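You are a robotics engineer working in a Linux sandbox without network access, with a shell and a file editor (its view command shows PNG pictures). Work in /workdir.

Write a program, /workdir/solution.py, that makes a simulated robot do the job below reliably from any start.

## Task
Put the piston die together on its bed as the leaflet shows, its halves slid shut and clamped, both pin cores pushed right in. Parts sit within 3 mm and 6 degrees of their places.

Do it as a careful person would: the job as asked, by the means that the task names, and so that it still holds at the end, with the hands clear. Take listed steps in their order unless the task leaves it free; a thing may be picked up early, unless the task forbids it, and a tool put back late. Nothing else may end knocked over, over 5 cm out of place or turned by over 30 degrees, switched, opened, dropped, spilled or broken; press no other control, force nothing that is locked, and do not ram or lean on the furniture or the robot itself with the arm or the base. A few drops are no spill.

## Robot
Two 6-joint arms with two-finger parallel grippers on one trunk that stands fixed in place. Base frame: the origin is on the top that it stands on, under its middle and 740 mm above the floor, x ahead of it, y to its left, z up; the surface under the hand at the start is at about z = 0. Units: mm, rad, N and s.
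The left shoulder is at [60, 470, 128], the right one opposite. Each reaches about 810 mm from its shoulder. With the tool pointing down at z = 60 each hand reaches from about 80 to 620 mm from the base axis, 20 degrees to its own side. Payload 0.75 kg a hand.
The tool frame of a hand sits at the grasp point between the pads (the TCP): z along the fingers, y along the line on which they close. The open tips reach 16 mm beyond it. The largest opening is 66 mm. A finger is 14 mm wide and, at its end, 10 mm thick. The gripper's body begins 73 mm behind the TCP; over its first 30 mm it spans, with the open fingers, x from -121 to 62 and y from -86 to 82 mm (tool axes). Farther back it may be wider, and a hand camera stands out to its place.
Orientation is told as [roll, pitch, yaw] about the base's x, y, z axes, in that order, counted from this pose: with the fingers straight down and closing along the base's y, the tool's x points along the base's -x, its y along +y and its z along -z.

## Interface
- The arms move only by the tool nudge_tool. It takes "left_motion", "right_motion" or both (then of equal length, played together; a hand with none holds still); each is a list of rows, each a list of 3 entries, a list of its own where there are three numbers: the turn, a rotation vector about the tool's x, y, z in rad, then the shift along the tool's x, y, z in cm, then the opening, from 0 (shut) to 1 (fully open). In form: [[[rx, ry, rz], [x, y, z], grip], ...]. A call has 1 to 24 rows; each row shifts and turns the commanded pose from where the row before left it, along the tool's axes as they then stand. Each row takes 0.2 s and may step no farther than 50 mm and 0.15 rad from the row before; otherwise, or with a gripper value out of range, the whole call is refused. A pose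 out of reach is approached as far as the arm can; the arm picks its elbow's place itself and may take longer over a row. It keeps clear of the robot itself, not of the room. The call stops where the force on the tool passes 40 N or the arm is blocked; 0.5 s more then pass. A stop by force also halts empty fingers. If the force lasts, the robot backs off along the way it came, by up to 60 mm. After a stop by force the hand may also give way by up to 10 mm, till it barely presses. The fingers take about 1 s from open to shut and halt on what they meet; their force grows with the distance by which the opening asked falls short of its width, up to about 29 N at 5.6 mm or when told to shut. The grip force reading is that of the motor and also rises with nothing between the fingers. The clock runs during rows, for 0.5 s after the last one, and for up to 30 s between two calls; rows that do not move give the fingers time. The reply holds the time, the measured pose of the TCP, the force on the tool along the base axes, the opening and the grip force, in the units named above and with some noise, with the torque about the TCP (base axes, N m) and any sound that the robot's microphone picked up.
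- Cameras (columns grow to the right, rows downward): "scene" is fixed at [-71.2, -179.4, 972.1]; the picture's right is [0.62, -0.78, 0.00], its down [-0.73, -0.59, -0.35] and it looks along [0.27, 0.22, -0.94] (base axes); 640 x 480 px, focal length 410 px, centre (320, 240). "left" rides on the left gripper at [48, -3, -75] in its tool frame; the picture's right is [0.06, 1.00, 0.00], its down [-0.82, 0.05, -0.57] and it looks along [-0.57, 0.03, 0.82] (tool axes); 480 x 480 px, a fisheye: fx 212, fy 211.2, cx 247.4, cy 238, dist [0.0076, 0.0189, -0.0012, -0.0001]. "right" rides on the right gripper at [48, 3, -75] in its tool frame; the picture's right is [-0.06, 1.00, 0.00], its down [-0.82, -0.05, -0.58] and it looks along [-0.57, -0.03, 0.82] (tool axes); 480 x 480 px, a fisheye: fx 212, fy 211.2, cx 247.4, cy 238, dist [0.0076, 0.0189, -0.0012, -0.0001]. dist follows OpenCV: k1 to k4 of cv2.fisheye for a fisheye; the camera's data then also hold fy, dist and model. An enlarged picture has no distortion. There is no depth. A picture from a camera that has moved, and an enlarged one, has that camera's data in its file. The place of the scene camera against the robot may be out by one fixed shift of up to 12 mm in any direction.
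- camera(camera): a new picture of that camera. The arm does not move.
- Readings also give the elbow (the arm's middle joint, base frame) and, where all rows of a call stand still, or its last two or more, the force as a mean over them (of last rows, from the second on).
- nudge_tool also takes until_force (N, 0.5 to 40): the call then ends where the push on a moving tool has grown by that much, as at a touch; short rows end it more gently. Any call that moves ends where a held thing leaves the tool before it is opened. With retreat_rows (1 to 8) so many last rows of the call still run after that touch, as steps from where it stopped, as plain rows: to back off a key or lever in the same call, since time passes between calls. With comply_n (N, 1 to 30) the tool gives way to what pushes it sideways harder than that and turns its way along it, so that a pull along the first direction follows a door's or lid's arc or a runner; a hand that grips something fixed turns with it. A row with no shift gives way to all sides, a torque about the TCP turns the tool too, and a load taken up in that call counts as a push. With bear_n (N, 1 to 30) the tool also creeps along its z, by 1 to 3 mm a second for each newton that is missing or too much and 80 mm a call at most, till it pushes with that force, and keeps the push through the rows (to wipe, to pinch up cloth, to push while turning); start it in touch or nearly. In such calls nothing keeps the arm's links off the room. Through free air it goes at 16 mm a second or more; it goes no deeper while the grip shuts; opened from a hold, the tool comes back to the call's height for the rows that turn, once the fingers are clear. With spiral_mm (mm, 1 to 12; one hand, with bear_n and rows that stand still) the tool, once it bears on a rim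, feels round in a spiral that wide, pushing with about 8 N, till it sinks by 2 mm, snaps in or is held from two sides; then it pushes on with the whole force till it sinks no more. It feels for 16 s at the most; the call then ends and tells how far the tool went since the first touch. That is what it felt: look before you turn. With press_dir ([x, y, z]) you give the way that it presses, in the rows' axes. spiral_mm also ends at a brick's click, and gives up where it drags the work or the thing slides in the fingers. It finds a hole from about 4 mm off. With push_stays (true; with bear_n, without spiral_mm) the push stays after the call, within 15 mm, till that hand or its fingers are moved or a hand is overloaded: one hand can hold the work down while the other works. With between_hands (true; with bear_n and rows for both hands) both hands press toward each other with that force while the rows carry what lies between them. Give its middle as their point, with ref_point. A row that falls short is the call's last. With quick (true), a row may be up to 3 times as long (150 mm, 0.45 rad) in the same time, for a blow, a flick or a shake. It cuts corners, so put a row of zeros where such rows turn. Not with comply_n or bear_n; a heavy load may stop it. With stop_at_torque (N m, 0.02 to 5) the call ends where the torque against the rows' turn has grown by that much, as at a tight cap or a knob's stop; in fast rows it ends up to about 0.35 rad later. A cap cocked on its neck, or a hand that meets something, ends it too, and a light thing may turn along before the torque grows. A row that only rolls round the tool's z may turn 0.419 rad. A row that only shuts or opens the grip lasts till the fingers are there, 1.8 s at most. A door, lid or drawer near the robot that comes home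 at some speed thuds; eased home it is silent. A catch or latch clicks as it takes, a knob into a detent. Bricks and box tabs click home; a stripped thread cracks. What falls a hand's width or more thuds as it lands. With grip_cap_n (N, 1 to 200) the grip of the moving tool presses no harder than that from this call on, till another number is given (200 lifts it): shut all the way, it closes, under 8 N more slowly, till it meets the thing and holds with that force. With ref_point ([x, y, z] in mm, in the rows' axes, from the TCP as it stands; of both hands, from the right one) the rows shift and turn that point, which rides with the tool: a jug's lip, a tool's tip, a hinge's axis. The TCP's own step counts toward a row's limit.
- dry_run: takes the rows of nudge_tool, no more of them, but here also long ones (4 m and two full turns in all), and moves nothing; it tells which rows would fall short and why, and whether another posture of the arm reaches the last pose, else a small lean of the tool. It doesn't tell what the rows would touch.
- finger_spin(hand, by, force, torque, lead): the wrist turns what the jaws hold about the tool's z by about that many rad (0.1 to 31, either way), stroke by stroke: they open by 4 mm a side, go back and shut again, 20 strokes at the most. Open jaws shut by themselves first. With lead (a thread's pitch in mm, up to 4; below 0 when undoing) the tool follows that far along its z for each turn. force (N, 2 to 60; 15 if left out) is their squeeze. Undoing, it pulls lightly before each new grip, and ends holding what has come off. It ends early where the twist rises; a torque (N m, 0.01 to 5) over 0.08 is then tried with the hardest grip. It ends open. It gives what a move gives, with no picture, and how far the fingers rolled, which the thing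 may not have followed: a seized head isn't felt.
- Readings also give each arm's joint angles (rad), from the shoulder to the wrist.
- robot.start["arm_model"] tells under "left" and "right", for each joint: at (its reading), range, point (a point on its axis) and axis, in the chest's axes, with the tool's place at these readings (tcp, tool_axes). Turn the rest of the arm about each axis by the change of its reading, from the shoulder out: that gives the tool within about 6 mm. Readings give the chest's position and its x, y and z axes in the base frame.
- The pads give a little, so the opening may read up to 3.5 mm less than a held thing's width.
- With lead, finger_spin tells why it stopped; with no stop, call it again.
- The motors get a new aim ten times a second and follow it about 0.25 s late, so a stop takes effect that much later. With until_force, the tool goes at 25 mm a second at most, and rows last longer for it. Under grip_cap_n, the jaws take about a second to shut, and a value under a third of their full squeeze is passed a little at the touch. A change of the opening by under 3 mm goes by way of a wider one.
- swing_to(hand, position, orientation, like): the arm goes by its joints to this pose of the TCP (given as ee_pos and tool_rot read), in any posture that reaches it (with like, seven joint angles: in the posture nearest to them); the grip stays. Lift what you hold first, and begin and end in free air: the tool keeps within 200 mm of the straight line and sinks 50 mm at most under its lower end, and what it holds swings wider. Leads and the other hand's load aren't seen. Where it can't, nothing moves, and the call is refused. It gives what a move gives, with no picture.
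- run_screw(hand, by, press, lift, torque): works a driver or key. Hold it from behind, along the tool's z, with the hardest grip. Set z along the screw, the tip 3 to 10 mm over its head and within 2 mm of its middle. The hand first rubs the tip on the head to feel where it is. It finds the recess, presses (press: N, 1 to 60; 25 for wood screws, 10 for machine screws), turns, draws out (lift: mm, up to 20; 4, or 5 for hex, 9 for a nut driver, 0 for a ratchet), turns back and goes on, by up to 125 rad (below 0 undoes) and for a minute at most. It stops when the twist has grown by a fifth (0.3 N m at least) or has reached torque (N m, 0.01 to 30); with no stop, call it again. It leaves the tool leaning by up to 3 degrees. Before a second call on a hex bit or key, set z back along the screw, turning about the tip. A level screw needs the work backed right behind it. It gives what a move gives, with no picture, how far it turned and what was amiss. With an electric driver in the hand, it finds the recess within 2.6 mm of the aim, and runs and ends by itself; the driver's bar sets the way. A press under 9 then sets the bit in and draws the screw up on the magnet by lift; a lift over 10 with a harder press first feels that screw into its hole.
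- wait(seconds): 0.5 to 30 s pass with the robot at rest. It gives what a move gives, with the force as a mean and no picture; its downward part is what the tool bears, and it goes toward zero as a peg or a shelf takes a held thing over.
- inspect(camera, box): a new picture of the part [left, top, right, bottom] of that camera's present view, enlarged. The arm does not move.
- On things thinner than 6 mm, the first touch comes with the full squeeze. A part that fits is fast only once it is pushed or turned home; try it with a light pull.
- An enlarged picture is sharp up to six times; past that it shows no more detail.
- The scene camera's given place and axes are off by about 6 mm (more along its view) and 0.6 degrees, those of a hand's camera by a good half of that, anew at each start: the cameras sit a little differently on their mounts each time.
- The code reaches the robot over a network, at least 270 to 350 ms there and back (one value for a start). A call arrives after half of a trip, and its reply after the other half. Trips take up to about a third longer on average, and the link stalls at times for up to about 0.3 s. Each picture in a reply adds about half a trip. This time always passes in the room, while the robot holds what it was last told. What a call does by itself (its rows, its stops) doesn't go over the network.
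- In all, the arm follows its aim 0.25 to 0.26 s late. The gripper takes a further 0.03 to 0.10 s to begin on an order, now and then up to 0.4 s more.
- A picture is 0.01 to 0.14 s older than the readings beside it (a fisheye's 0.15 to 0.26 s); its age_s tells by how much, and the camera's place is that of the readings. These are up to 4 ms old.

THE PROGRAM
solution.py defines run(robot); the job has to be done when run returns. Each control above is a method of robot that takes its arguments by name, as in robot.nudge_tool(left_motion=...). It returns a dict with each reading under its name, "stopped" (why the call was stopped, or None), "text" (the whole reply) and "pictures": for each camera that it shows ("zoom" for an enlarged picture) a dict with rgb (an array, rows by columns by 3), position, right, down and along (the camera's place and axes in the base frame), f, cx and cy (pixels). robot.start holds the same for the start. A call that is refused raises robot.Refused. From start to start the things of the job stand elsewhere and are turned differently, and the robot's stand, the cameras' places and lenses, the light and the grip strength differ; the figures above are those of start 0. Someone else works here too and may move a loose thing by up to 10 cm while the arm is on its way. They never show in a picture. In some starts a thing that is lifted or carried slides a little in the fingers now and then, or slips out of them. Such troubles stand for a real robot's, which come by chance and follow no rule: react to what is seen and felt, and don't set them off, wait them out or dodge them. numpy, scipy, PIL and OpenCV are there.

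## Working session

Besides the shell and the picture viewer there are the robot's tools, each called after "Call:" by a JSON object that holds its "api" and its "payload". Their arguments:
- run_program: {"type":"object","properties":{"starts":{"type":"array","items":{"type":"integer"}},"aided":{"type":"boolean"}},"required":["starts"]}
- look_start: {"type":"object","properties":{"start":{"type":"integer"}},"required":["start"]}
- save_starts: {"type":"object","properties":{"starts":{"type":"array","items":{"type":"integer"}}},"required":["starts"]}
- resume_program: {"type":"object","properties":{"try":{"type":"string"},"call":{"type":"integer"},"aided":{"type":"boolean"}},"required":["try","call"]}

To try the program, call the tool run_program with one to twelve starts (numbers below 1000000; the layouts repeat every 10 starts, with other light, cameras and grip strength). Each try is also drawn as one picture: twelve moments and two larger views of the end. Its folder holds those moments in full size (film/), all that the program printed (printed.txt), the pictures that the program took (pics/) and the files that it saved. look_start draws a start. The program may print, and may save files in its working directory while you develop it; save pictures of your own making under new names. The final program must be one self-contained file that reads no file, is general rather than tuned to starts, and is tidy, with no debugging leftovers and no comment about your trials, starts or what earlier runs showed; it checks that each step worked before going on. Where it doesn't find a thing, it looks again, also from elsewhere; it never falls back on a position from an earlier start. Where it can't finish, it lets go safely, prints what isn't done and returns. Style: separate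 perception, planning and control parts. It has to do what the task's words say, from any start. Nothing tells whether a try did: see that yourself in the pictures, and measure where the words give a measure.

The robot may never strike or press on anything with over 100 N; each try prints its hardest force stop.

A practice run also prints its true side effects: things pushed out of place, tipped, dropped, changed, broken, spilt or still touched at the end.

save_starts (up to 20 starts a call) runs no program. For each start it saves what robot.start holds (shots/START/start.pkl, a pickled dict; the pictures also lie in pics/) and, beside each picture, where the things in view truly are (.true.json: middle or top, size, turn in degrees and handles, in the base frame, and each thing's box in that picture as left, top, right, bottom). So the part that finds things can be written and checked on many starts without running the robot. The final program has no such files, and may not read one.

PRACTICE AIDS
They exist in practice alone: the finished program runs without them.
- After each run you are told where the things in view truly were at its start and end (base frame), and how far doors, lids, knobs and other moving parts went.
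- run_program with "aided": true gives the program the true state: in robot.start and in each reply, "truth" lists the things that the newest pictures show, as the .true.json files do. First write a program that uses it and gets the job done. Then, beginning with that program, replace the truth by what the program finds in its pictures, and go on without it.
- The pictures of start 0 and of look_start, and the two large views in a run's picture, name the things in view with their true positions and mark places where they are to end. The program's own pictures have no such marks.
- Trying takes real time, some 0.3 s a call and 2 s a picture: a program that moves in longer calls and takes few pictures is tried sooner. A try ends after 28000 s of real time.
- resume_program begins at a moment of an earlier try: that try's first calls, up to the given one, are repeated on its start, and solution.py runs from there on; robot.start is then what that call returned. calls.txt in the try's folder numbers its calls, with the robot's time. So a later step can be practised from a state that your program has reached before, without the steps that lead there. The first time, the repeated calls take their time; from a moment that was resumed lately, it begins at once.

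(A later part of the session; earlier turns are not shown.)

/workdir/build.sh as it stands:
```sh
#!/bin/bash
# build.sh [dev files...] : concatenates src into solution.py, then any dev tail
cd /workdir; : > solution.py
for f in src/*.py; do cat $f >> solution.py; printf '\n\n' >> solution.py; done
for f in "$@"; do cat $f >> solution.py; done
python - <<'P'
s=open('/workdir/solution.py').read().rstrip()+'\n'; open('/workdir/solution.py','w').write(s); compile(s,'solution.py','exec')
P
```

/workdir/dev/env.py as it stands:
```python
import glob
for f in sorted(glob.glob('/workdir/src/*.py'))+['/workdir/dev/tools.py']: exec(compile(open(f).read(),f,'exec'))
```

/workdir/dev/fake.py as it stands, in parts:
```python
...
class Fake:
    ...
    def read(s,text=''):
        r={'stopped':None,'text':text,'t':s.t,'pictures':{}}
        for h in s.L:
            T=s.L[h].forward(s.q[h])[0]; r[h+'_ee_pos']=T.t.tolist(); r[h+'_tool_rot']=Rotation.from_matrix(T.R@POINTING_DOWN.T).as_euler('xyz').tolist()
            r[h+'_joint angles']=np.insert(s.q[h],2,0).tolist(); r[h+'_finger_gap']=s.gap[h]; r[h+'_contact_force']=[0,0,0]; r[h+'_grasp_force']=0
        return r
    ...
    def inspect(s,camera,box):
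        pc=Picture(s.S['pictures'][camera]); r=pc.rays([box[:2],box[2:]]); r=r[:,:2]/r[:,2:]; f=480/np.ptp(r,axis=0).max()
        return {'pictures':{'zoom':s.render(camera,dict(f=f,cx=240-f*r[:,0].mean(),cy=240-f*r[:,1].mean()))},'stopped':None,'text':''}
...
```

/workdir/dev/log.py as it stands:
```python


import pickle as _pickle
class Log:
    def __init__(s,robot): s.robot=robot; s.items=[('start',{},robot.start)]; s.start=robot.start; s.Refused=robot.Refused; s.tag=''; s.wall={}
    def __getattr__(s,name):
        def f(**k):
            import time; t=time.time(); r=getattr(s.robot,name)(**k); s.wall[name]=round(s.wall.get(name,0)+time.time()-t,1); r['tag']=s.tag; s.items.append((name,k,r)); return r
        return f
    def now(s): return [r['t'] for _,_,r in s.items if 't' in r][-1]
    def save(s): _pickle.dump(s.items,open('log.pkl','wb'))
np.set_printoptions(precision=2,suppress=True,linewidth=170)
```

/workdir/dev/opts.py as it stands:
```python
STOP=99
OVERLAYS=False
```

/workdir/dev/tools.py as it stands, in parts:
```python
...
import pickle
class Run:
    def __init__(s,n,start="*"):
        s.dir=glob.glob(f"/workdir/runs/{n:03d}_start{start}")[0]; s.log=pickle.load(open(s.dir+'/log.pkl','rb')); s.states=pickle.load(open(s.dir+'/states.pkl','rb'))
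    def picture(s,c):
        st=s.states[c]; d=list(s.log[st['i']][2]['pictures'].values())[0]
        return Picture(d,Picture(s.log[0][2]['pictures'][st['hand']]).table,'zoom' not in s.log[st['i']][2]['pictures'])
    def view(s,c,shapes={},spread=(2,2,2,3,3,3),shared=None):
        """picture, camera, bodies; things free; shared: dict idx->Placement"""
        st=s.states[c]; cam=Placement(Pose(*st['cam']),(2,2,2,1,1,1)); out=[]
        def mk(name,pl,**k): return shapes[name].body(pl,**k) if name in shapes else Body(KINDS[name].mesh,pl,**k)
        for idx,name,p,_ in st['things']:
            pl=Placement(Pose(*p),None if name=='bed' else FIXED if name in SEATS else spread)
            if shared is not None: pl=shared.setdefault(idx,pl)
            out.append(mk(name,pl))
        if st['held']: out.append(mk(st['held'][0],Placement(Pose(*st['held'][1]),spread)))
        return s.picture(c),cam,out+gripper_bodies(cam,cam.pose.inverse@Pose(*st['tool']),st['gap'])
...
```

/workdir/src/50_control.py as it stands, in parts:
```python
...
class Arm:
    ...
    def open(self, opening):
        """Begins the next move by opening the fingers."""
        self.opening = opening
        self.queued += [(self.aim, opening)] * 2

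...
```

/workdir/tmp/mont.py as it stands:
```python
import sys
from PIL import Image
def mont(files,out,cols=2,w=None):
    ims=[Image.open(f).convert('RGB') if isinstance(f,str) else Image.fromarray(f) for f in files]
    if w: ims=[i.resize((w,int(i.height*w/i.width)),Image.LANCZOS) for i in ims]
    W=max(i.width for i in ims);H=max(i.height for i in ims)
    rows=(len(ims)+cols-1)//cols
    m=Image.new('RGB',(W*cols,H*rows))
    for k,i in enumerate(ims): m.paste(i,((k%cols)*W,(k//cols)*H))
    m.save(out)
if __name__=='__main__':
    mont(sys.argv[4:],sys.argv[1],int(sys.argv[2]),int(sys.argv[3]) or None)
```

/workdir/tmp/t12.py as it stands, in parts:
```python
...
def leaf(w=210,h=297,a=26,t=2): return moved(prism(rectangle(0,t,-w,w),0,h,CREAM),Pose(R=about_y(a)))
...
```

View /workdir/tmp/index.jpg

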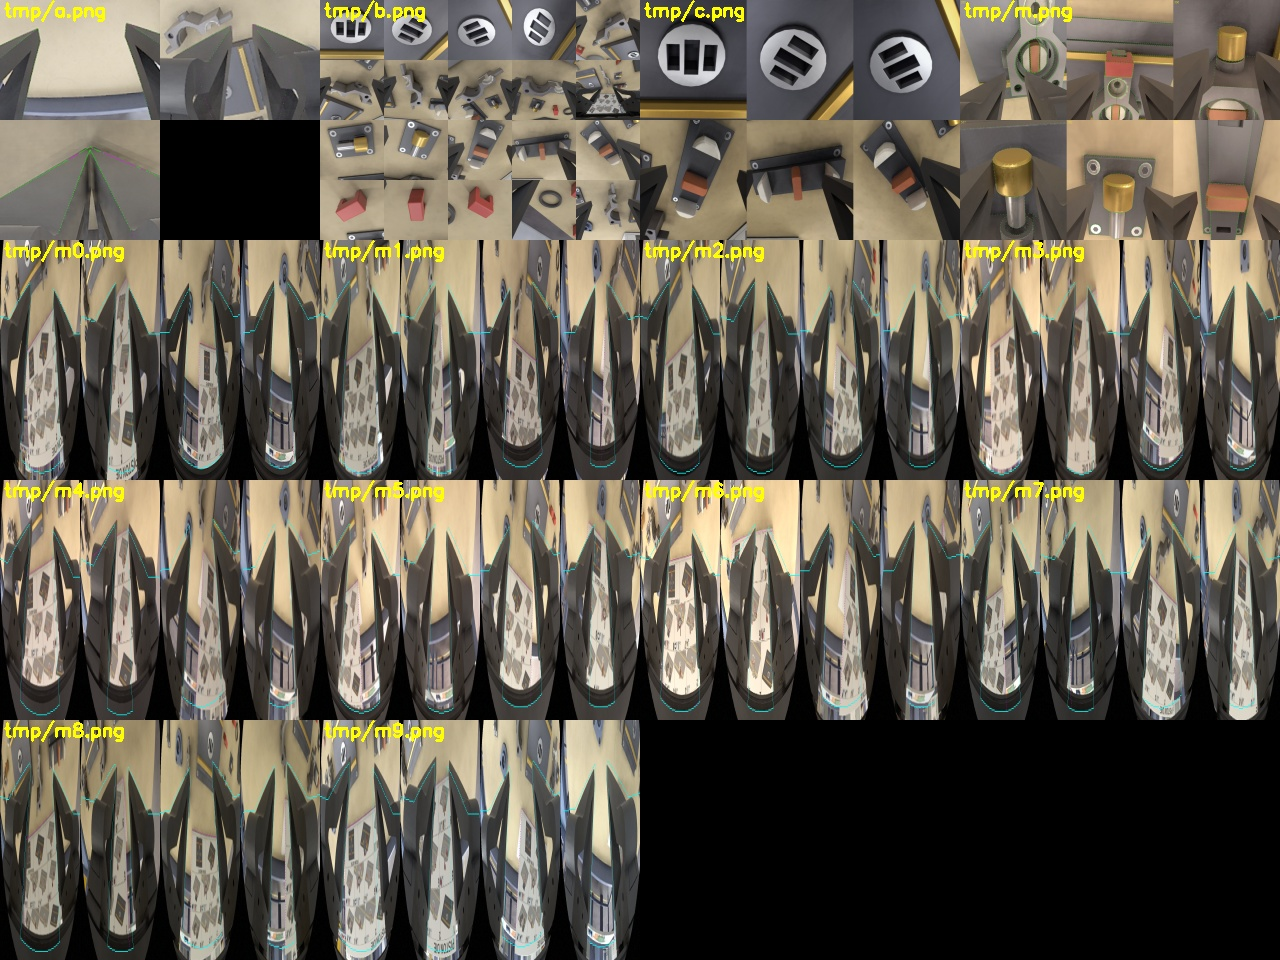

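View /workdir/runs/003_start11/pics/001_zoom.png

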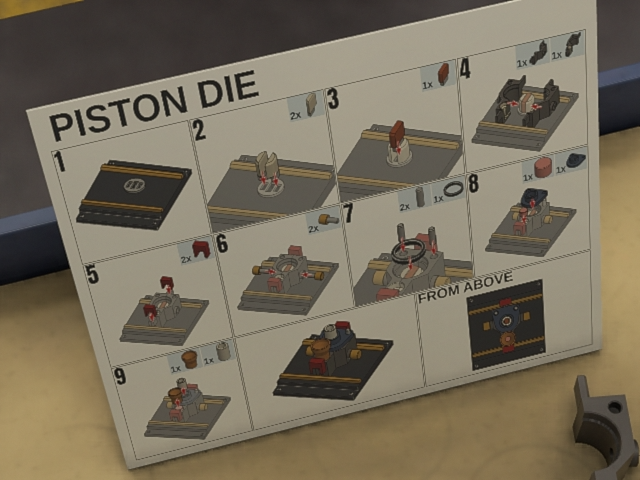

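```bash
cd /workdir && cat runs/004_start11/solution.py | tail -40; cat runs/007_start1/solution.py | tail -30; cat tmp/lg.py; cat dev/base.py | head -80
```

```text
import numpy as np, time
def show(tag,r,h='right'):
    print(tag, r['t'], r[h+'_ee_pos'], r[h+'_tool_rot'], r[h+'_contact_force'], r[h+'_finger_gap'], r[h+'_grasp_force'], r['stopped'], list(r.get('pictures',{}).keys()), round(time.time()-T0,1))
def run(robot):
    global T0; T0=time.time()
    print([a for a in dir(robot) if not a.startswith('_')])
    show('start',robot.start)
    Z=[0,0,0]
    def mv(tag,rows,**k):
        r=robot.nudge_tool(right_motion=rows,**k); show(tag,r); return r
    r=mv('zero',[[Z,Z,1]]); print(r['text']); print(r.keys())
    mv('zero',[[Z,Z,1]]*3)
    mv('down100',[[Z,[0,0,2.5],1]]*4)
    mv('zero',[[Z,Z,1]]*3)
    mv('y+100',[[Z,[0,2.5,0],1]]*4)
    mv('zero',[[Z,Z,1]]*3)
    for i in range(6): mv('y+1',[[Z,[0,.1,0],1]])
    for i in range(8): mv('y-1',[[Z,[0,-.1,0],1]])
    for i in range(6): mv('x+1',[[Z,[0.1,0,0],1]])
    for i in range(8): mv('x-1',[[Z,[-0.1,0,0],1]])
    for i in range(6): mv('z+1',[[Z,[0,0,0.1],1]])
    for i in range(8): mv('z-1',[[Z,[0,0,-0.1],1]])
    mv('rz',[[[0,0,.1],Z,1]]*3)
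    mv('ry',[[[0,.1,0],Z,1]]*3)
    mv('rx',[[[.1,0,0],Z,1]]*3)
    r=robot.wait(seconds=1); show('wait',r); print(r['text'])
    r=robot.dry_run(right_motion=[[Z,[0,50,0],1]]); print(r)
    r=robot.camera(camera='right'); print(r['text'], r.keys())
    r=robot.inspect(camera='right',box=[160,100,330,270]); print(r['text'],{k:v for k,v in r['pictures']['zoom'].items() if k!='rgb'}, r['pictures']['zoom']['rgb'].shape)
    r=robot.inspect(camera='right',box=[40,40,440,440]); print(r['text'],{k:v for k,v in r['pictures']['zoom'].items() if k!='rgb'}, r['pictures']['zoom']['rgb'].shape)
    r=robot.inspect(camera='right',box=[300,60,400,160]); print(r['text'],{k:v for k,v in r['pictures']['zoom'].items() if k!='rgb'}, r['pictures']['zoom']['rgb'].shape)
            if s.r['stopped']: print('STOP',s.h,s.r['stopped']); s.p=s.mp; s.R=s.mR; break
        return s.r
    def rows(s,p,R=None,g=None,step=40,turn=.13):
        R=s.R if R is None else R; p=np.array(p,float); p0,Rs=s.p.copy(),s.R.copy(); w=rv(Rs.T@R)
        n=max(1,math.ceil(np.linalg.norm(p-p0)/step),math.ceil(np.linalg.norm(w)/turn))
        return [s.row(p0+(p-p0)*i/n,Rs@ex(w*i/n),g) for i in range(1,n+1)]
    def go(s,p,R=None,g=None,hold=0,step=40,**k):
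        rows=s.rows(p,R,g,step); rows+=[s.row(s.p,s.R) for _ in range(hold)]
        return s.send(rows,**k)
    def campic(s):
        C=s.mR@s.cam_R; d=dict(s.pic); d.update(position=s.mp+s.mR@s.cam_t,right=C[:,0],down=C[:,1],along=C[:,2]); return d
    def zoom(s,P,half):
        u=project(s.campic(),P)[0]
        return s.robot.inspect(camera=s.h,box=[int(u[0]-half),int(u[1]-half),int(u[0]+half),int(u[1]+half)])['pictures']['zoom']
    def shot(s): return s.robot.camera(camera=s.h)['pictures'][s.h]
def run(robot):
    robot=Log(robot)
    try:
        rng=np.random.default_rng(1)
        L,Rr=Arm(robot,'left'),Arm(robot,'right')
        for a,c,yaw,away in ((L,[200,30,110],-1.2,[300,470,200]),(Rr,[200,-30,110],1.2,[300,-470,200])):
            a.go([a.p[0]-60,a.p[1],250]); a.go(c,rpy(0,0,yaw),hold=2)
            for i in range(36):
                s=[30,10,4][i%3]
                p=np.array(c)+rng.uniform(-1,1,3)*s; R=rpy(*(rng.uniform(-1,1,3)*s/300+[0,0,yaw]))
                robot.tag=('mv',a.h,p,R); a.go(p,R,step=10)
                if i%4==0: robot.tag=('hold',a.h,p,R); a.go(p,R,hold=2)
                robot.tag='pic'; a.shot()
            a.go(away,rpy())
    finally: robot.save()
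import pickle,sys,numpy as np
sys.path.insert(0,'/workdir/tmp'); sys.path.insert(0,'/workdir/dev')
from mont import mont
def pics(run,kind=None,tag=None):
    it=pickle.load(open(f'/workdir/runs/{run}/log.pkl','rb')); out=[]; last=it[0][2]
    for i,(n,k,r) in enumerate(it):
        if 't' in r: last=r
        for c,p in r.get('pictures',{}).items():
            p=dict(p); p.update(kind=c,cam=k.get('camera',c),tag=r.get('tag',''),i=i,read=last)
            if (kind is None or c==kind) and (tag is None or p['tag']==tag): out.append(p)
    return out
import json,cv2
def loadpic(f):
    d=json.load(open(f+'.json')); d={k:(np.array(v) if isinstance(v,list) else v) for k,v in d.items()}
    d['rgb']=cv2.imread(f+'.png')[...,::-1].copy(); return d
def back(p,u,z):
    d=p['along']+p['right']*(u[0]-p['cx'])/p['f']+p['down']*(u[1]-p['cy'])/p['f']
    return p['position']+d*(z-p['position'][2])/d[2]
import numpy as np, cv2, pickle, time, math
from scipy.spatial.transform import Rotation as Rot
R0=np.diag([-1.,1,-1])
def rpy(r=0,p=0,y=0): return Rot.from_euler('xyz',[r,p,y]).as_matrix()@R0
def rv(R): return Rot.from_matrix(R).as_rotvec()
def ex(v): return Rot.from_rotvec(v).as_matrix()
def project(pic,P):
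    P=np.atleast_2d(P).astype(float)
    q=(P-pic['position'])@np.array([pic['right'],pic['down'],pic['along']]).T
    if pic.get('model')=='fisheye':
        r=np.hypot(q[:,0],q[:,1])+1e-9; th=np.arctan2(r,q[:,2]); k=pic['dist']
        d=th*(1+k[0]*th**2+k[1]*th**4+k[2]*th**6+k[3]*th**8)
        return np.c_[pic['cx']+pic['f']*d*q[:,0]/r,pic['cy']+pic['fy']*d*q[:,1]/r]
    return np.c_[pic['cx']+pic['f']*q[:,0]/q[:,2],pic['cy']+pic['f']*q[:,1]/q[:,2]]
class Log:
    def __init__(s,robot): s.robot=robot; s.items=[('start',{},robot.start)]; s.start=robot.start; s.Refused=robot.Refused; s.tag=''
    def __getattr__(s,name):
        def f(**k):
            r=getattr(s.robot,name)(**k); r['tag']=s.tag; s.items.append((name,k,r)); return r
        return f
    def save(s): pickle.dump(s.items,open('log.pkl','wb'))
class Arm:
    def __init__(s,robot,h):
        s.robot=robot; s.h=h; s.r=robot.start
        s.p=np.array(s.r[h+'_ee_pos']); s.R=rpy(*s.r[h+'_tool_rot']); s.g=min(1,s.r[h+'_finger_gap']/66)
        pic=s.r['pictures'].get(h)
        if pic:
            s.cam_t=s.R.T@(pic['position']-s.p); s.cam_R=s.R.T@np.array([pic['right'],pic['down'],pic['along']]).T; s.pic=pic
    @property
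    def mp(s): return np.array(s.r[s.h+'_ee_pos'])
    @property
    def mR(s): return rpy(*s.r[s.h+'_tool_rot'])
    def row(s,p,R,g=None):
        if g is not None: s.g=g
        out=[rv(s.R.T@R).tolist(),(s.R.T@(p-s.p)/10).tolist(),float(s.g)]
        s.p=np.array(p,float); s.R=R; return out
    def send(s,rows,**k):
        for i in range(0,len(rows),24):
            s.r=s.robot.nudge_tool(**{s.h+'_motion':rows[i:i+24]},**k)
            if s.r['stopped']: print('STOP',s.h,s.r['stopped']); s.p=s.mp; s.R=s.mR; break
        return s.r
    def rows(s,p,R=None,g=None,step=40,turn=.13):
        R=s.R if R is None else R; p=np.array(p,float); p0,Rs=s.p.copy(),s.R.copy(); w=rv(Rs.T@R)
        n=max(1,math.ceil(np.linalg.norm(p-p0)/step),math.ceil(np.linalg.norm(w)/turn))
        return [s.row(p0+(p-p0)*i/n,Rs@ex(w*i/n),g) for i in range(1,n+1)]
    def go(s,p,R=None,g=None,hold=0,step=40,**k):
        rows=s.rows(p,R,g,step); rows+=[s.row(s.p,s.R) for _ in range(hold)]
        return s.send(rows,**k)
    def campic(s):
        C=s.mR@s.cam_R; d=dict(s.pic); d.update(position=s.mp+s.mR@s.cam_t,right=C[:,0],down=C[:,1],along=C[:,2]); return d
    def zoom(s,P,half):
        u=project(s.campic(),P)[0]
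        return s.robot.inspect(camera=s.h,box=[int(u[0]-half),int(u[1]-half),int(u[0]+half),int(u[1]+half)])['pictures']['zoom']
    def shot(s): return s.robot.camera(camera=s.h)['pictures'][s.h]
```

```bash
cd /workdir && cat > solution.py <<'P'
import cv2
def run(robot):
    for n,box in enumerate(([322,72,374,116],[366,62,414,106],[232,132,284,176],[280,116,340,160],[350,104,406,148],[280,82,330,124])):
        r=robot.inspect(camera="scene", box=box)
        cv2.imwrite(f'leaf{n}.png',r['pictures']['zoom']['rgb'][...,::-1])
P
```

```text
(no output)
```

Call:
{"api": "run_program", "payload": {"starts": [11]}}

```text
start 11: the program ran to its end; ended at 3 s after 6 calls; force stops 0; side effects: none; picture: runs/024_start11/film.png
truly, at the start (base frame, mm): side core middle [275.0, 371.0, 28.0], turned 90.0 degrees; side core middle [275.0, 269.0, 28.0], turned -90.0 degrees; wedge core middle [275.0, 320.0, 28.0], turned -90.0 degrees; left die half middle [304.0, 185.0, 24.0], turned -96.0 degrees; die clamp middle [52.0, 81.0, 17.0], turned -101.0 degrees; pin core middle [170.0, 286.0, 15.0], turned 0.0 degrees; dowel middle [206.0, -385.0, 19.0], turned -90.0 degrees; right die half middle [333.0, -164.0, 24.0], turned -102.0 degrees; die clamp middle [-8.0, 141.0, 17.0], turned -90.0 degrees; pin core middle [170.0, -286.0, 15.0], turned 180.0 degrees; dowel middle [254.0, -385.0, 19.0], turned -90.0 degrees; ring insert middle [103.0, 224.0, 5.0], turned -122.0 degrees; crown die middle [355.0, -307.0, 12.0], turned -54.0 degrees; feeder sleeve middle [26.0, -114.0, 18.0], turned -111.0 degrees; foam filter middle [130.0, -162.0, 9.0], turned -69.0 degrees; pouring cup middle [14.0, -309.0, 20.0], turned -88.0 degrees
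truly, at the end (base frame, mm): side core middle [275.0, 371.0, 28.0], turned 90.0 degrees; side core middle [275.0, 269.0, 28.0], turned -90.0 degrees; wedge core middle [275.0, 320.0, 28.0], turned -90.0 degrees; left die half middle [304.0, 185.0, 24.0], turned -96.0 degrees; die clamp middle [52.0, 81.0, 17.0], turned -101.0 degrees; pin core middle [170.0, 286.0, 15.0], turned 0.0 degrees; dowel middle [206.0, -385.0, 19.0], turned -90.0 degrees; right die half middle [333.0, -164.0, 24.0], turned -102.0 degrees; die clamp middle [-8.0, 141.0, 17.0], turned -90.0 degrees; pin core middle [170.0, -286.0, 15.0], turned 180.0 degrees; dowel middle [254.0, -385.0, 19.0], turned -90.0 degrees; ring insert middle [103.0, 224.0, 5.0], turned -122.0 degrees; crown die middle [355.0, -307.0, 12.0], turned -54.0 degrees; feeder sleeve middle [26.0, -114.0, 18.0], turned -111.0 degrees; foam filter middle [130.0, -162.0, 9.0], turned -69.0 degrees; pouring cup middle [14.0, -309.0, 20.0], turned -88.0 degrees
```

```bash
cd /workdir && ./build.sh dev/log.py dev/trace.py; python - <<'P'
import cv2,glob,numpy as np
d=sorted(glob.glob('runs/024*'))[0]
ims=[cv2.resize(cv2.imread(f'{d}/leaf{n}.png'),(640,520),interpolation=cv2.INTER_CUBIC) for n in range(6)]
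im=np.vstack([np.hstack(ims[:3]),np.hstack(ims[3:])]); im=(255*(im/255.)**.75*1.15).clip(0,255).astype(np.uint8)
cv2.imwrite('tmp/leaf.png',im)
P
```

```text
(no output)
```

View /workdir/tmp/leaf.png

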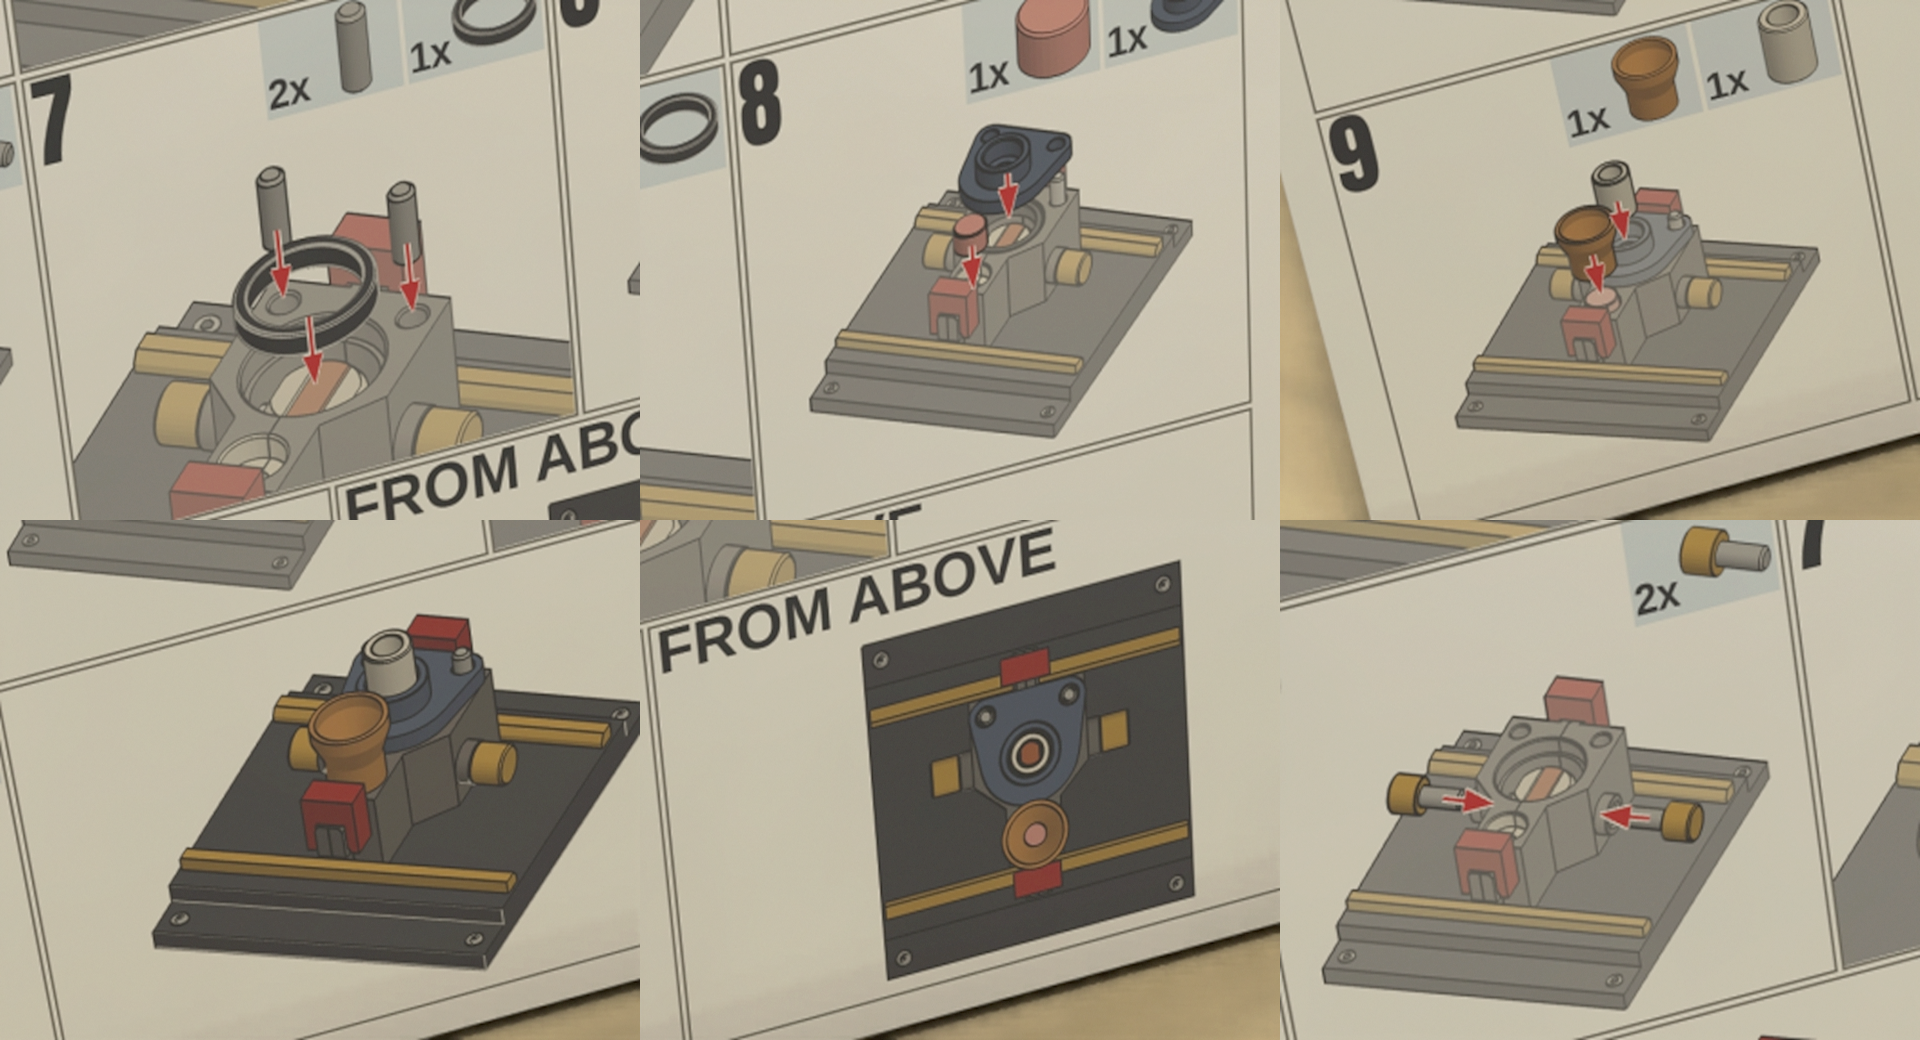

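```bash
cd /workdir && python - <<'P'
import cv2,glob,numpy as np
im=cv2.imread('tmp/leaf.png')
a=cv2.resize(im[110:360,880:1140],None,fx=3.6,fy=3.6,interpolation=cv2.INTER_CUBIC)
b=cv2.resize(im[660:910,1400:1660],None,fx=3.6,fy=3.6,interpolation=cv2.INTER_CUBIC)
cv2.imwrite('tmp/m.png',np.hstack([a,b]))
P
```

```text
(no output)
```

View /workdir/tmp/m.png

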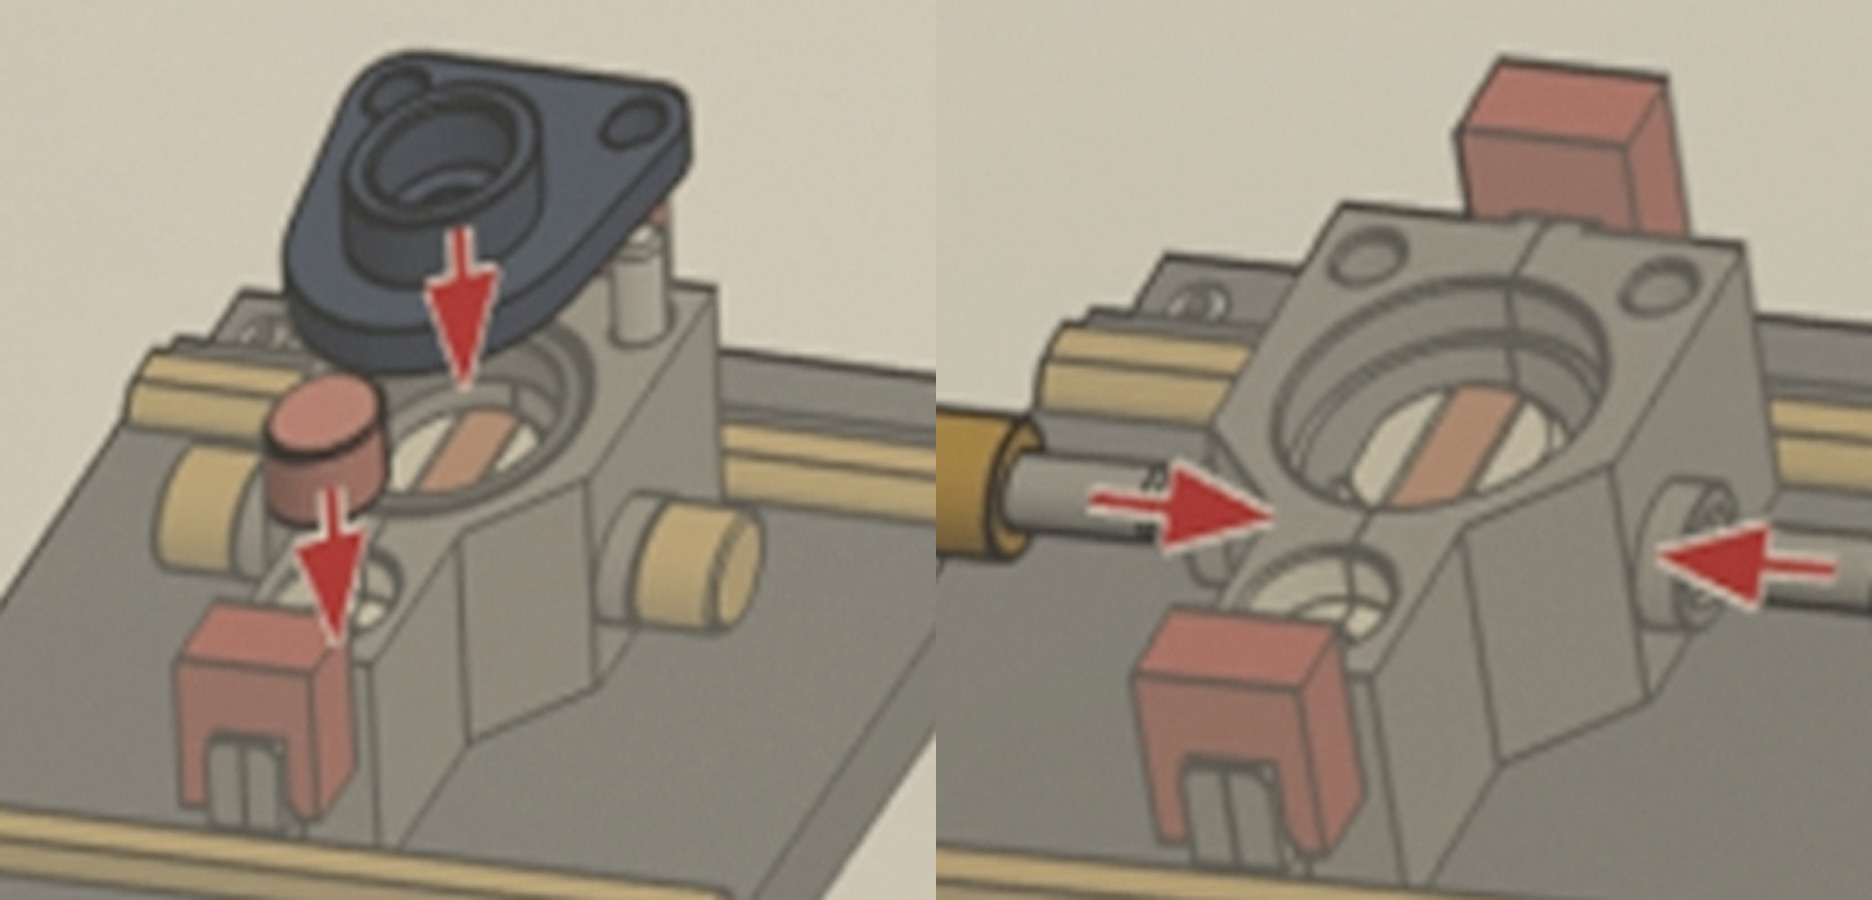

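```bash
cd /workdir && cat tmp/sub.py && cat > dev/log.py <<'P'


import pickle as _pickle
class Log:
    def __init__(s,robot): s.robot=robot; s.items=[('start',{},robot.start)]; s.start=robot.start; s.Refused=robot.Refused; s.tag=''; s.wall={}
    def __getattr__(s,name):
        def f(**k):
            import time; t=time.time(); r=getattr(s.robot,name)(**k); s.wall[name]=round(s.wall.get(name,0)+time.time()-t,1); r['tag']=s.tag; s.items.append((name,k,r))
            x=r.get('text','')
            if name!='dry_run' and (r.get('stopped') or 'out of reach' in x or 'would meet' in x or r.get('sound')): print(f'  [{len(s.items)-1}] !!',r.get('stopped'),r.get('sound'),' | '.join(l for l in x.split('\n') if ':' not in l[:24] or 'reach' in l or 'meet' in l)[:300])
            return r
        return f
    def now(s): return [r['t'] for _,_,r in s.items if 't' in r][-1]
    def save(s):
        pics={}; items=[]
        for i,(n,k,r) in enumerate(s.items):
            r=dict(r)
            if r.get('pictures'):
                pics[i]={c:cv2.imencode('.png',p['rgb'])[1] for c,p in r['pictures'].items()}; r['pictures']={c:{**p,'rgb':None} for c,p in r['pictures'].items()}
            items.append((n,k,r))
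        _pickle.dump(items,open('log.pkl','wb')); keys=list(pics)
        for j in range(0,len(keys),60): _pickle.dump({i:pics[i] for i in keys[j:j+60]},open(f'logpics{j//60}.pkl','wb'))
np.set_printoptions(precision=2,suppress=True,linewidth=170)
P
python - <<'P'
s=open('/workdir/dev/tools.py').read()
s=s.replace("""s.log=pickle.load(open(s.dir+'/log.pkl','rb')); s.states""","""s.log=load_log(s.dir); s.states""")
s=s.replace("class Run:","""class _Lazy(dict):
    def __getitem__(s,k): return cv2.imdecode(dict.__getitem__(s,'png'),1) if k=='rgb' else dict.__getitem__(s,k)
def load_log(d):
    L=pickle.load(open(d+'/log.pkl','rb'))
    for f in glob.glob(d+'/logpics*.pkl'):
        for i,ps in pickle.load(open(f,'rb')).items():
            for c,p in ps.items(): L[i][2]['pictures'][c]=_Lazy(L[i][2]['pictures'][c],png=p)
    return L
class Run:""")
open('/workdir/dev/tools.py','w').write(s)
P
python - <<'P'
import pickle
L=pickle.load(open('/workdir/runs/021_start9/log.pkl','rb'))
print(L[4][2]['text']); print(L[4][2].keys())
for n,k,r in L:
    if n=='dry_run': print(r['text'])
P
grep -h -i "meet\|short" runs/*/printed.txt | cut -c1-400 | head; cat dev/reperceive.py; cat dev/fake.py dev/smoke.py
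```

```text
def sub(f,a,b,n=1):
    f='/workdir/'+f; s=open(f).read(); assert a in s,(f,a); open(f,'w').write(s.replace(a,b,n))
def cut(f,a,b,new):
    f='/workdir/'+f; s=open(f).read(); i=s.index(a); j=s.index(b,i) if b else len(s); open(f,'w').write(s[:i]+new+s[j:])
t: 11.1
left_ee_pos: [265.8, 402.4, 212.2]
left_tool_rot: [0.012, 0.007, 0.002]
left_contact_force: [2.2, -1.0, 1.2]
left_mean force: [2.27, -0.94, 0.55]
left_wrist_torque: [0.0, -0.05, 0.04]
left_finger_gap: 65.8
left_grasp_force: 0.1
left_joint angles: [0.326, -0.463, 0.0, 2.072, -0.009, 1.545, 0.326]
left_elbow: [-17.9, 496.7, 424.3]
right_ee_pos: [215.2, -152.5, 218.9]
right_tool_rot: [0.004, 0.002, 0.344]
right_contact_force: [-1.4, -2.9, -1.3]
right_mean force: [-1.65, -3.17, -1.24]
right_wrist_torque: [-0.1, 0.03, 0.05]
right_finger_gap: 65.9
right_grasp_force: 0.0
right_joint angles: [1.114, -0.021, 0.0, 1.627, 0.005, 1.534, 0.77]
right_elbow: [84.7, -422.0, 429.9]
right joints allow a turn about the tool's z of: [2.269, -3.84]
chest position: [-0.1, 0.1, 127.9]
chest axes: [[1.0, 0.0, 0.0], [0.0, 1.0, 0.0], [0.0, 0.0, 1.0]]
dict_keys(['stopped', 'text', 't', 'left_ee_pos', 'left_tool_rot', 'left_contact_force', 'left_mean force', 'left_wrist_torque', 'left_finger_gap', 'left_grasp_force', 'left_joint angles', 'left_elbow', 'right_ee_pos', 'right_tool_rot', 'right_contact_force', 'right_mean force', 'right_wrist_torque', 'right_finger_gap', 'right_grasp_force', 'right_joint angles', 'right_elbow', "right joints allow a turn about the tool's z of", 'chest position', 'chest axes', 'pictures', 'tag'])
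every row is in reach
every row is in reach
every row is in reach
every row is in reach
every row is in reach
{'stopped': None, 'text': 'right hand would fall short: row 1 (row 1: joint 5 at its end (1 is at the shoulder); short by 300.0 mm and 0.0 rad; no clear posture reaches the last pose from here)', 'right hand would fall short': 'row 1 (row 1: joint 5 at its end (1 is at the shoulder); short by 300.0 mm and 0.0 rad; no clear posture reaches the last pose from here)', 'pictures': {}}
lhalf 120 [209. 142.  98.] [201.3 146.   98.6] [0.004, 0.005, 1.904] ['left hand out of reach, approached as far as the arm can: row 8 (row 8: joint 6 at its end (1 is at the shoulder); short by 1.0 mm and 0.07 rad)']
ring -110 [ 29. 326.  95.] [117.1 342.6  95.6] [0.01, -0.017, -2.102] ["left hand out of reach, approached as far as the arm can: row 1 (row 1: the arm would meet the robot's body; short by 20.0 mm and 0.0 rad)"]
rhalf -120 [ 240. -124.   97.] [ 236.6 -127.1   96.2] [0.002, -0.003, -1.96] ['right hand out of reach, approached as far as the arm can: row 9 (row 9: joint 6 at its end (1 is at the shoulder); short by 4.0 mm and 0.122 rad)']
{'stopped': None, 'text': "right hand would fall short: row 1, 2 (row 1: the arm would meet the robot's body; short by 10.0 mm and 0.07 rad; no clear posture reaches the last pose from here; it does with the tool turned by [0.0, 0.262, 0.0] rad about the base axes)", 'right hand would fall short': "row 1, 2 (row 1: the arm would meet the robot's body; short by 10.0 mm and 0.07 rad; no clear postur
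{'stopped': None, 'text': 'right hand would fall short: row 1, 2 (row 1: joint 6 at its end (1 is at the shoulder); short by 26.0 mm and 0.157 rad; another posture of the arm reaches the last pose)', 'right hand would fall short': 'row 1, 2 (row 1: joint 6 at its end (1 is at the shoulder); short by 26.0 mm and 0.157 rad; another posture of the arm reaches the last pose)', 'pictures': {}, 'tag': '
{'stopped': None, 'text': 'right hand would fall short: row 1, 2 (row 1: the arm would meet the other arm; short by 557.0 mm and 0.017 rad; no clear posture reaches the last pose from here)', 'right hand would fall short': 'row 1, 2 (row 1: the arm would meet the other arm; short by 557.0 mm and 0.017 rad; no clear posture reaches the last pose from here)', 'pictures': {}, 'tag': ''}
"""Re-runs the perception on a logged try, with the present src; prints offsets at the watches."""
exec(open('/workdir/dev/env.py').read())
class Stub:
    Refused=Exception
    def __init__(s,log): s.log=log; s.start=log[0][2]; s.i=0
    def swing_to(s,**k): return s.start
    def camera(s,**k): return s.log[s.i][2]
    inspect=camera
def reperceive(n,start='*',last=9999,verbose=True,hook=None):
    R=Run(n,start); rob=Stub(R.log); job=Job(rob); H={h.arm.hand:h for h in job.hands}; seats={s.label:s for s in job.seats}; bench=job.bench
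    first=[i for i,l in enumerate(R.log) if l[2].get('tag')][0]; st=R.states[first-1]; out=[]; views=[]; racks={h:[bench.add(n) for n in RACKS[h]] for h in H}; own={h:[] for h in H}; hist=[]
    for i,(name,k,r) in enumerate(R.log):
        if i>last: break
        rob.i=i; seat=seats.get(r.get('tag'))
        if i==first:
            V=own['right']+own['left']; bench.leaflet=find_leaflet(V,bench.scenery())
            for nm in LOOSE: bench.find(bench.add(nm),V)
        if name=='nudge_tool':
            hn='left' if 'left_motion' in k else 'right'; h=H[hn]; a=h.arm; g=k[hn+'_motion'][-1][2]; was=a.pose; a._note(r)
            if len(k[hn+'_motion'])>2: h.calibration.travel(np.linalg.norm(a.pose.minus(was)*[1,1,1,100,100,100]))
            if g==0 and not a.held and seat:
                th=min([t for t in bench.known() if t.name==seat.name],key=lambda t:np.linalg.norm(t.centre-was.t)); ly,th.pose=th.pose,None
                a.held=th; g0=a.pose.inverse@ly; a.gripped=a.hold=g0.shifted([0,-g0(GRIPS[th.name][0][0])[1],0]); h.fresh=True; hist=[]
            elif g>0 and a.held:
                p=a.pose@a.hold; rep=a.held.kind.repeats; spin=round((seat.pose.inverse@p).yaw/180)*180 if rep==2 else 0
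                a.held.put(seat.pose@placed(yaw=spin),SEATED,SEATED); a.held.fitted=True; seat.thing=a.held; a.held=None
                out.append((seat.label,hist)); print(f'{seat.label:16s}',*['| %d %s'%(c,np.round(v,1)) for c,v in hist[-2:]])
            elif a.held and seat and h.offset(seat)[0]<seat.short+3: h.pre=(i,off(h,seat))
        elif name in('camera','inspect'):
            h=H[k['camera']]; a=h.arm
            v=h.eye.look(None if name=='camera' else np.array([200.,0,0]))
            if v is None: print(i,'look failed')
            if not seat:
                h.eye.measure_fingers(h.eye.last.picture); own[a.hand]+=[v] if v else []
                for rk in racks[a.hand]:
                    if rk.pose is None: bench.find(rk,own[a.hand])
            if a.held and name=='inspect':
                if h.fresh: h.eye.see_gripped(h.eye.last); h.fresh=False
                else:
                    if h.offset(seat)[0]<seat.short+3: hist.append((i-1,off(h,seat)))
                    h.eye.see_held(h.eye.last); hist.append((i,off(h,seat)))
                    if verbose and h.offset(seat)[0]<seat.entry+3 and h.offset(seat)[0]>seat.short+3: print('     at',i,np.round(hist[-1][1],1))
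            if hook: hook(job,h,i,seat)
    return job
def off(h,seat):
    """left, beside along tool x (or up, for pins), tool y, pitch, roll, yaw"""
    left,b=h.offset(seat); T=h.arm.pose; p=T@h.arm.hold; ax=np.cross(seat.pose.R[:,2],p.R[:,2])
    if seat.local_slide.any(): b=b-seat.frame().R[:,1]*(b@seat.frame().R[:,1])
    return np.r_[left,b[2] if abs(seat.way[2])<.5 else b@T.R[:,0],b@T.R[:,1],np.degrees(ax@T.R[:,1]),np.degrees(ax@T.R[:,0])]
if __name__=='__main__':
    for a in sys.argv[1:]:
        a=a.split(':'); reperceive(int(a[0]),*a[1:2],*map(int,a[2:]))
"""A kinematic stand-in for the robot, drawn with my own meshes; for smoke tests only."""
import pickle,copy
class Fake:
    class Refused(Exception): pass
    def __init__(s,start,seed=0,err=1.0):
        S=pickle.load(open(f'/workdir/shots/{start}/start.pkl','rb')); s.S=S; s.rng=np.random.default_rng(seed); s.t=0; s.tag=''; s.calls=0
        s.things=[[n,p] for n,p in true_poses(start)]+[['leaflet',placed(*LEAF[start%10][:2],0,LEAF[start%10][2])]]
        s.L={h:Linkage(S,h) for h in ('left','right')}; s.off={h:s.rng.normal(size=6)*[.01,.01,.01,.02,.02,.02]*err for h in s.L}
        s.q={h:s.L[h].inverse(read_tool(S,h),np.array(S[h+'_joint angles'])[s.L[h].moving]) for h in s.L}; s.cmd={h:read_tool(S,h) for h in s.L}
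        s.mount={h:read_tool(S,h).inverse@read_camera(S['pictures'][h]) for h in s.L}; s.gap={h:66. for h in s.L}; s.held={h:None for h in s.L}; s.W=np.array([2.3,14,8,3.5,4.5,2.7])/1000
        s.start={**S,**s.read(),'pictures':{h:s.camera(camera=h)['pictures'][h] for h in s.L}}; s.hook=None
    def true(s,h): return s.L[h].forward(s.q[h]+s.off[h])[0]
    def read(s,text=''):
        r={'stopped':None,'text':text,'t':s.t,'pictures':{}}
        for h in s.L:
            T=s.L[h].forward(s.q[h])[0]; r[h+'_ee_pos']=T.t.tolist(); r[h+'_tool_rot']=Rotation.from_matrix(T.R@POINTING_DOWN.T).as_euler('xyz').tolist()
            r[h+'_joint angles']=np.insert(s.q[h],2,0).tolist(); r[h+'_finger_gap']=s.gap[h]; r[h+'_contact_force']=[0,0,0]; r[h+'_grasp_force']=0
        return r
    def swing_to(s,**k): return s.read()
    def dry_run(s,**k): return {'text':'every row is in reach','stopped':None}
    def wait(s,seconds): return s.read()
    def nudge_tool(s,left_motion=None,right_motion=None,**k):
        s.calls+=1; text=''
        for h,rows in (('left',left_motion),('right',right_motion)):
            if not rows: continue
            assert 1<=len(rows)<=24
            for rv,sh,g in rows:
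                assert np.linalg.norm(rv)<=.15 and np.linalg.norm(sh)<=5 and 0<=g<=1
                s.cmd[h]=s.cmd[h]@Pose(np.array(sh)*10,turn(rv)); aim=s.L[h].inverse(s.cmd[h],s.q[h]); lim=np.clip(aim,*s.L[h].range.T)
                if np.linalg.norm(s.L[h].forward(lim)[0].minus(s.cmd[h])*[1,1,1,100,100,100])>3: text='out of reach'; print('FAKE: out of reach',h,s.cmd[h].t,aim); s.cmd[h]=s.L[h].forward(s.q[h])[0]; break
                old=s.q[h]; s.q[h]=np.clip(old,aim-s.W,aim+s.W); T=s.true(h); s.t+=.2
                if s.held[h]:
                    s.held[h][0][1]=T@s.held[h][1]
                    if s.hook: s.hook(s,h,'carry')
                    if s.held[h] and g*66>s.gap[h]+.3: th=s.held[h][0]; s.held[h]=None; s.hook and s.hook(s,h,'release',th)
                if not s.held[h]:
                    was=s.gap[h]; s.gap[h]=g*66
                    for th in s.things if g*66<was-1 else []:
                        if th[0] in SEATS or th[0] in('bed','leaflet'): continue
                        p=(T.inverse@th[1])(KINDS[th[0]].points); p=p[(p[:,2]<16)&(p[:,0]>-1.5)&(p[:,0]<10)&(abs(p[:,1])<was/2+.5)]
                        if len(p)>3 and np.ptp(p[:,1])>g*66:
                            s.gap[h]=np.ptp(p[:,1]); s.held[h]=(th,(T.inverse@th[1]).shifted([0,-(p[:,1].max()+p[:,1].min())/2,0])); break
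                if s.hook: s.hook(s,h,'row')
        s.t+=.85; return s.read(text)
    def render(s,h,d):
        T=s.true(h); cam=T@s.mount[h]; pc=Picture({**d,'rgb':np.zeros((480,480,3),np.uint8)}); u=np.stack(np.meshgrid(np.arange(480),np.arange(480)),-1).reshape(-1,2); rays=pc.rays(u)@cam.R.T
        depth,own,nrm,mat=cast([Body(KINDS[n].mesh,Placement(p)) for n,p in s.things]+gripper_bodies(Placement(T),Pose(),s.gap[h]),cam.t,rays)
        C=np.array([COLOURS[m][0] for m in range(13)])[mat]+[5.1,.17,.34]; C[own>=0,0]+=.35*(nrm[own>=0]@[.3,.4,.87])-.2; C[own>=len(s.things),0]=3.6
        g=C[:,0]-(C[:,1]-C[:,2])/3; im=(np.exp(np.c_[g+C[:,1],g,g-C[:,2]])-12).reshape(480,480,3); im[~pc.shows(u,0).reshape(480,480)]=0
        im=cv2.GaussianBlur(im,(0,0),.7)+s.rng.normal(size=im.shape)*1.5; c=s.L[h].forward(s.q[h])[0]@s.mount[h]; s.t+=.5
        return {**d,'rgb':np.clip(im,0,255).astype(np.uint8),'position':c.t,'right':c.R[:,0],'down':c.R[:,1],'along':c.R[:,2]}
    def camera(s,camera): return {'pictures':{camera:s.render(camera,s.S['pictures'][camera])},'stopped':None,'text':''}
    def inspect(s,camera,box):
        pc=Picture(s.S['pictures'][camera]); r=pc.rays([box[:2],box[2:]]); r=r[:,:2]/r[:,2:]; f=480/np.ptp(r,axis=0).max()
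        return {'pictures':{'zoom':s.render(camera,dict(f=f,cx=240-f*r[:,0].mean(),cy=240-f*r[:,1].mean()))},'stopped':None,'text':''}
LEAF=[(415,97,7),(456,8,0),(441,58,-6),(421,156,-2),(375,111,-6),(415,-137,1),(367,153,-14),(450,-110,0),(433,43,3),(411,102,-7)]
import sys,os,time
exec(compile(open('/workdir/solution.py').read(),'solution.py','exec')); exec(open('/workdir/dev/truth.py').read()); exec(open('/workdir/dev/fake.py').read())
os.makedirs('/tmp/fake'+sys.argv[1],exist_ok=True); os.chdir('/tmp/fake'+sys.argv[1]); t0=time.time(); F=Fake(int(sys.argv[1])); run(F); print('sim',F.t,'real',time.time()-t0)
```

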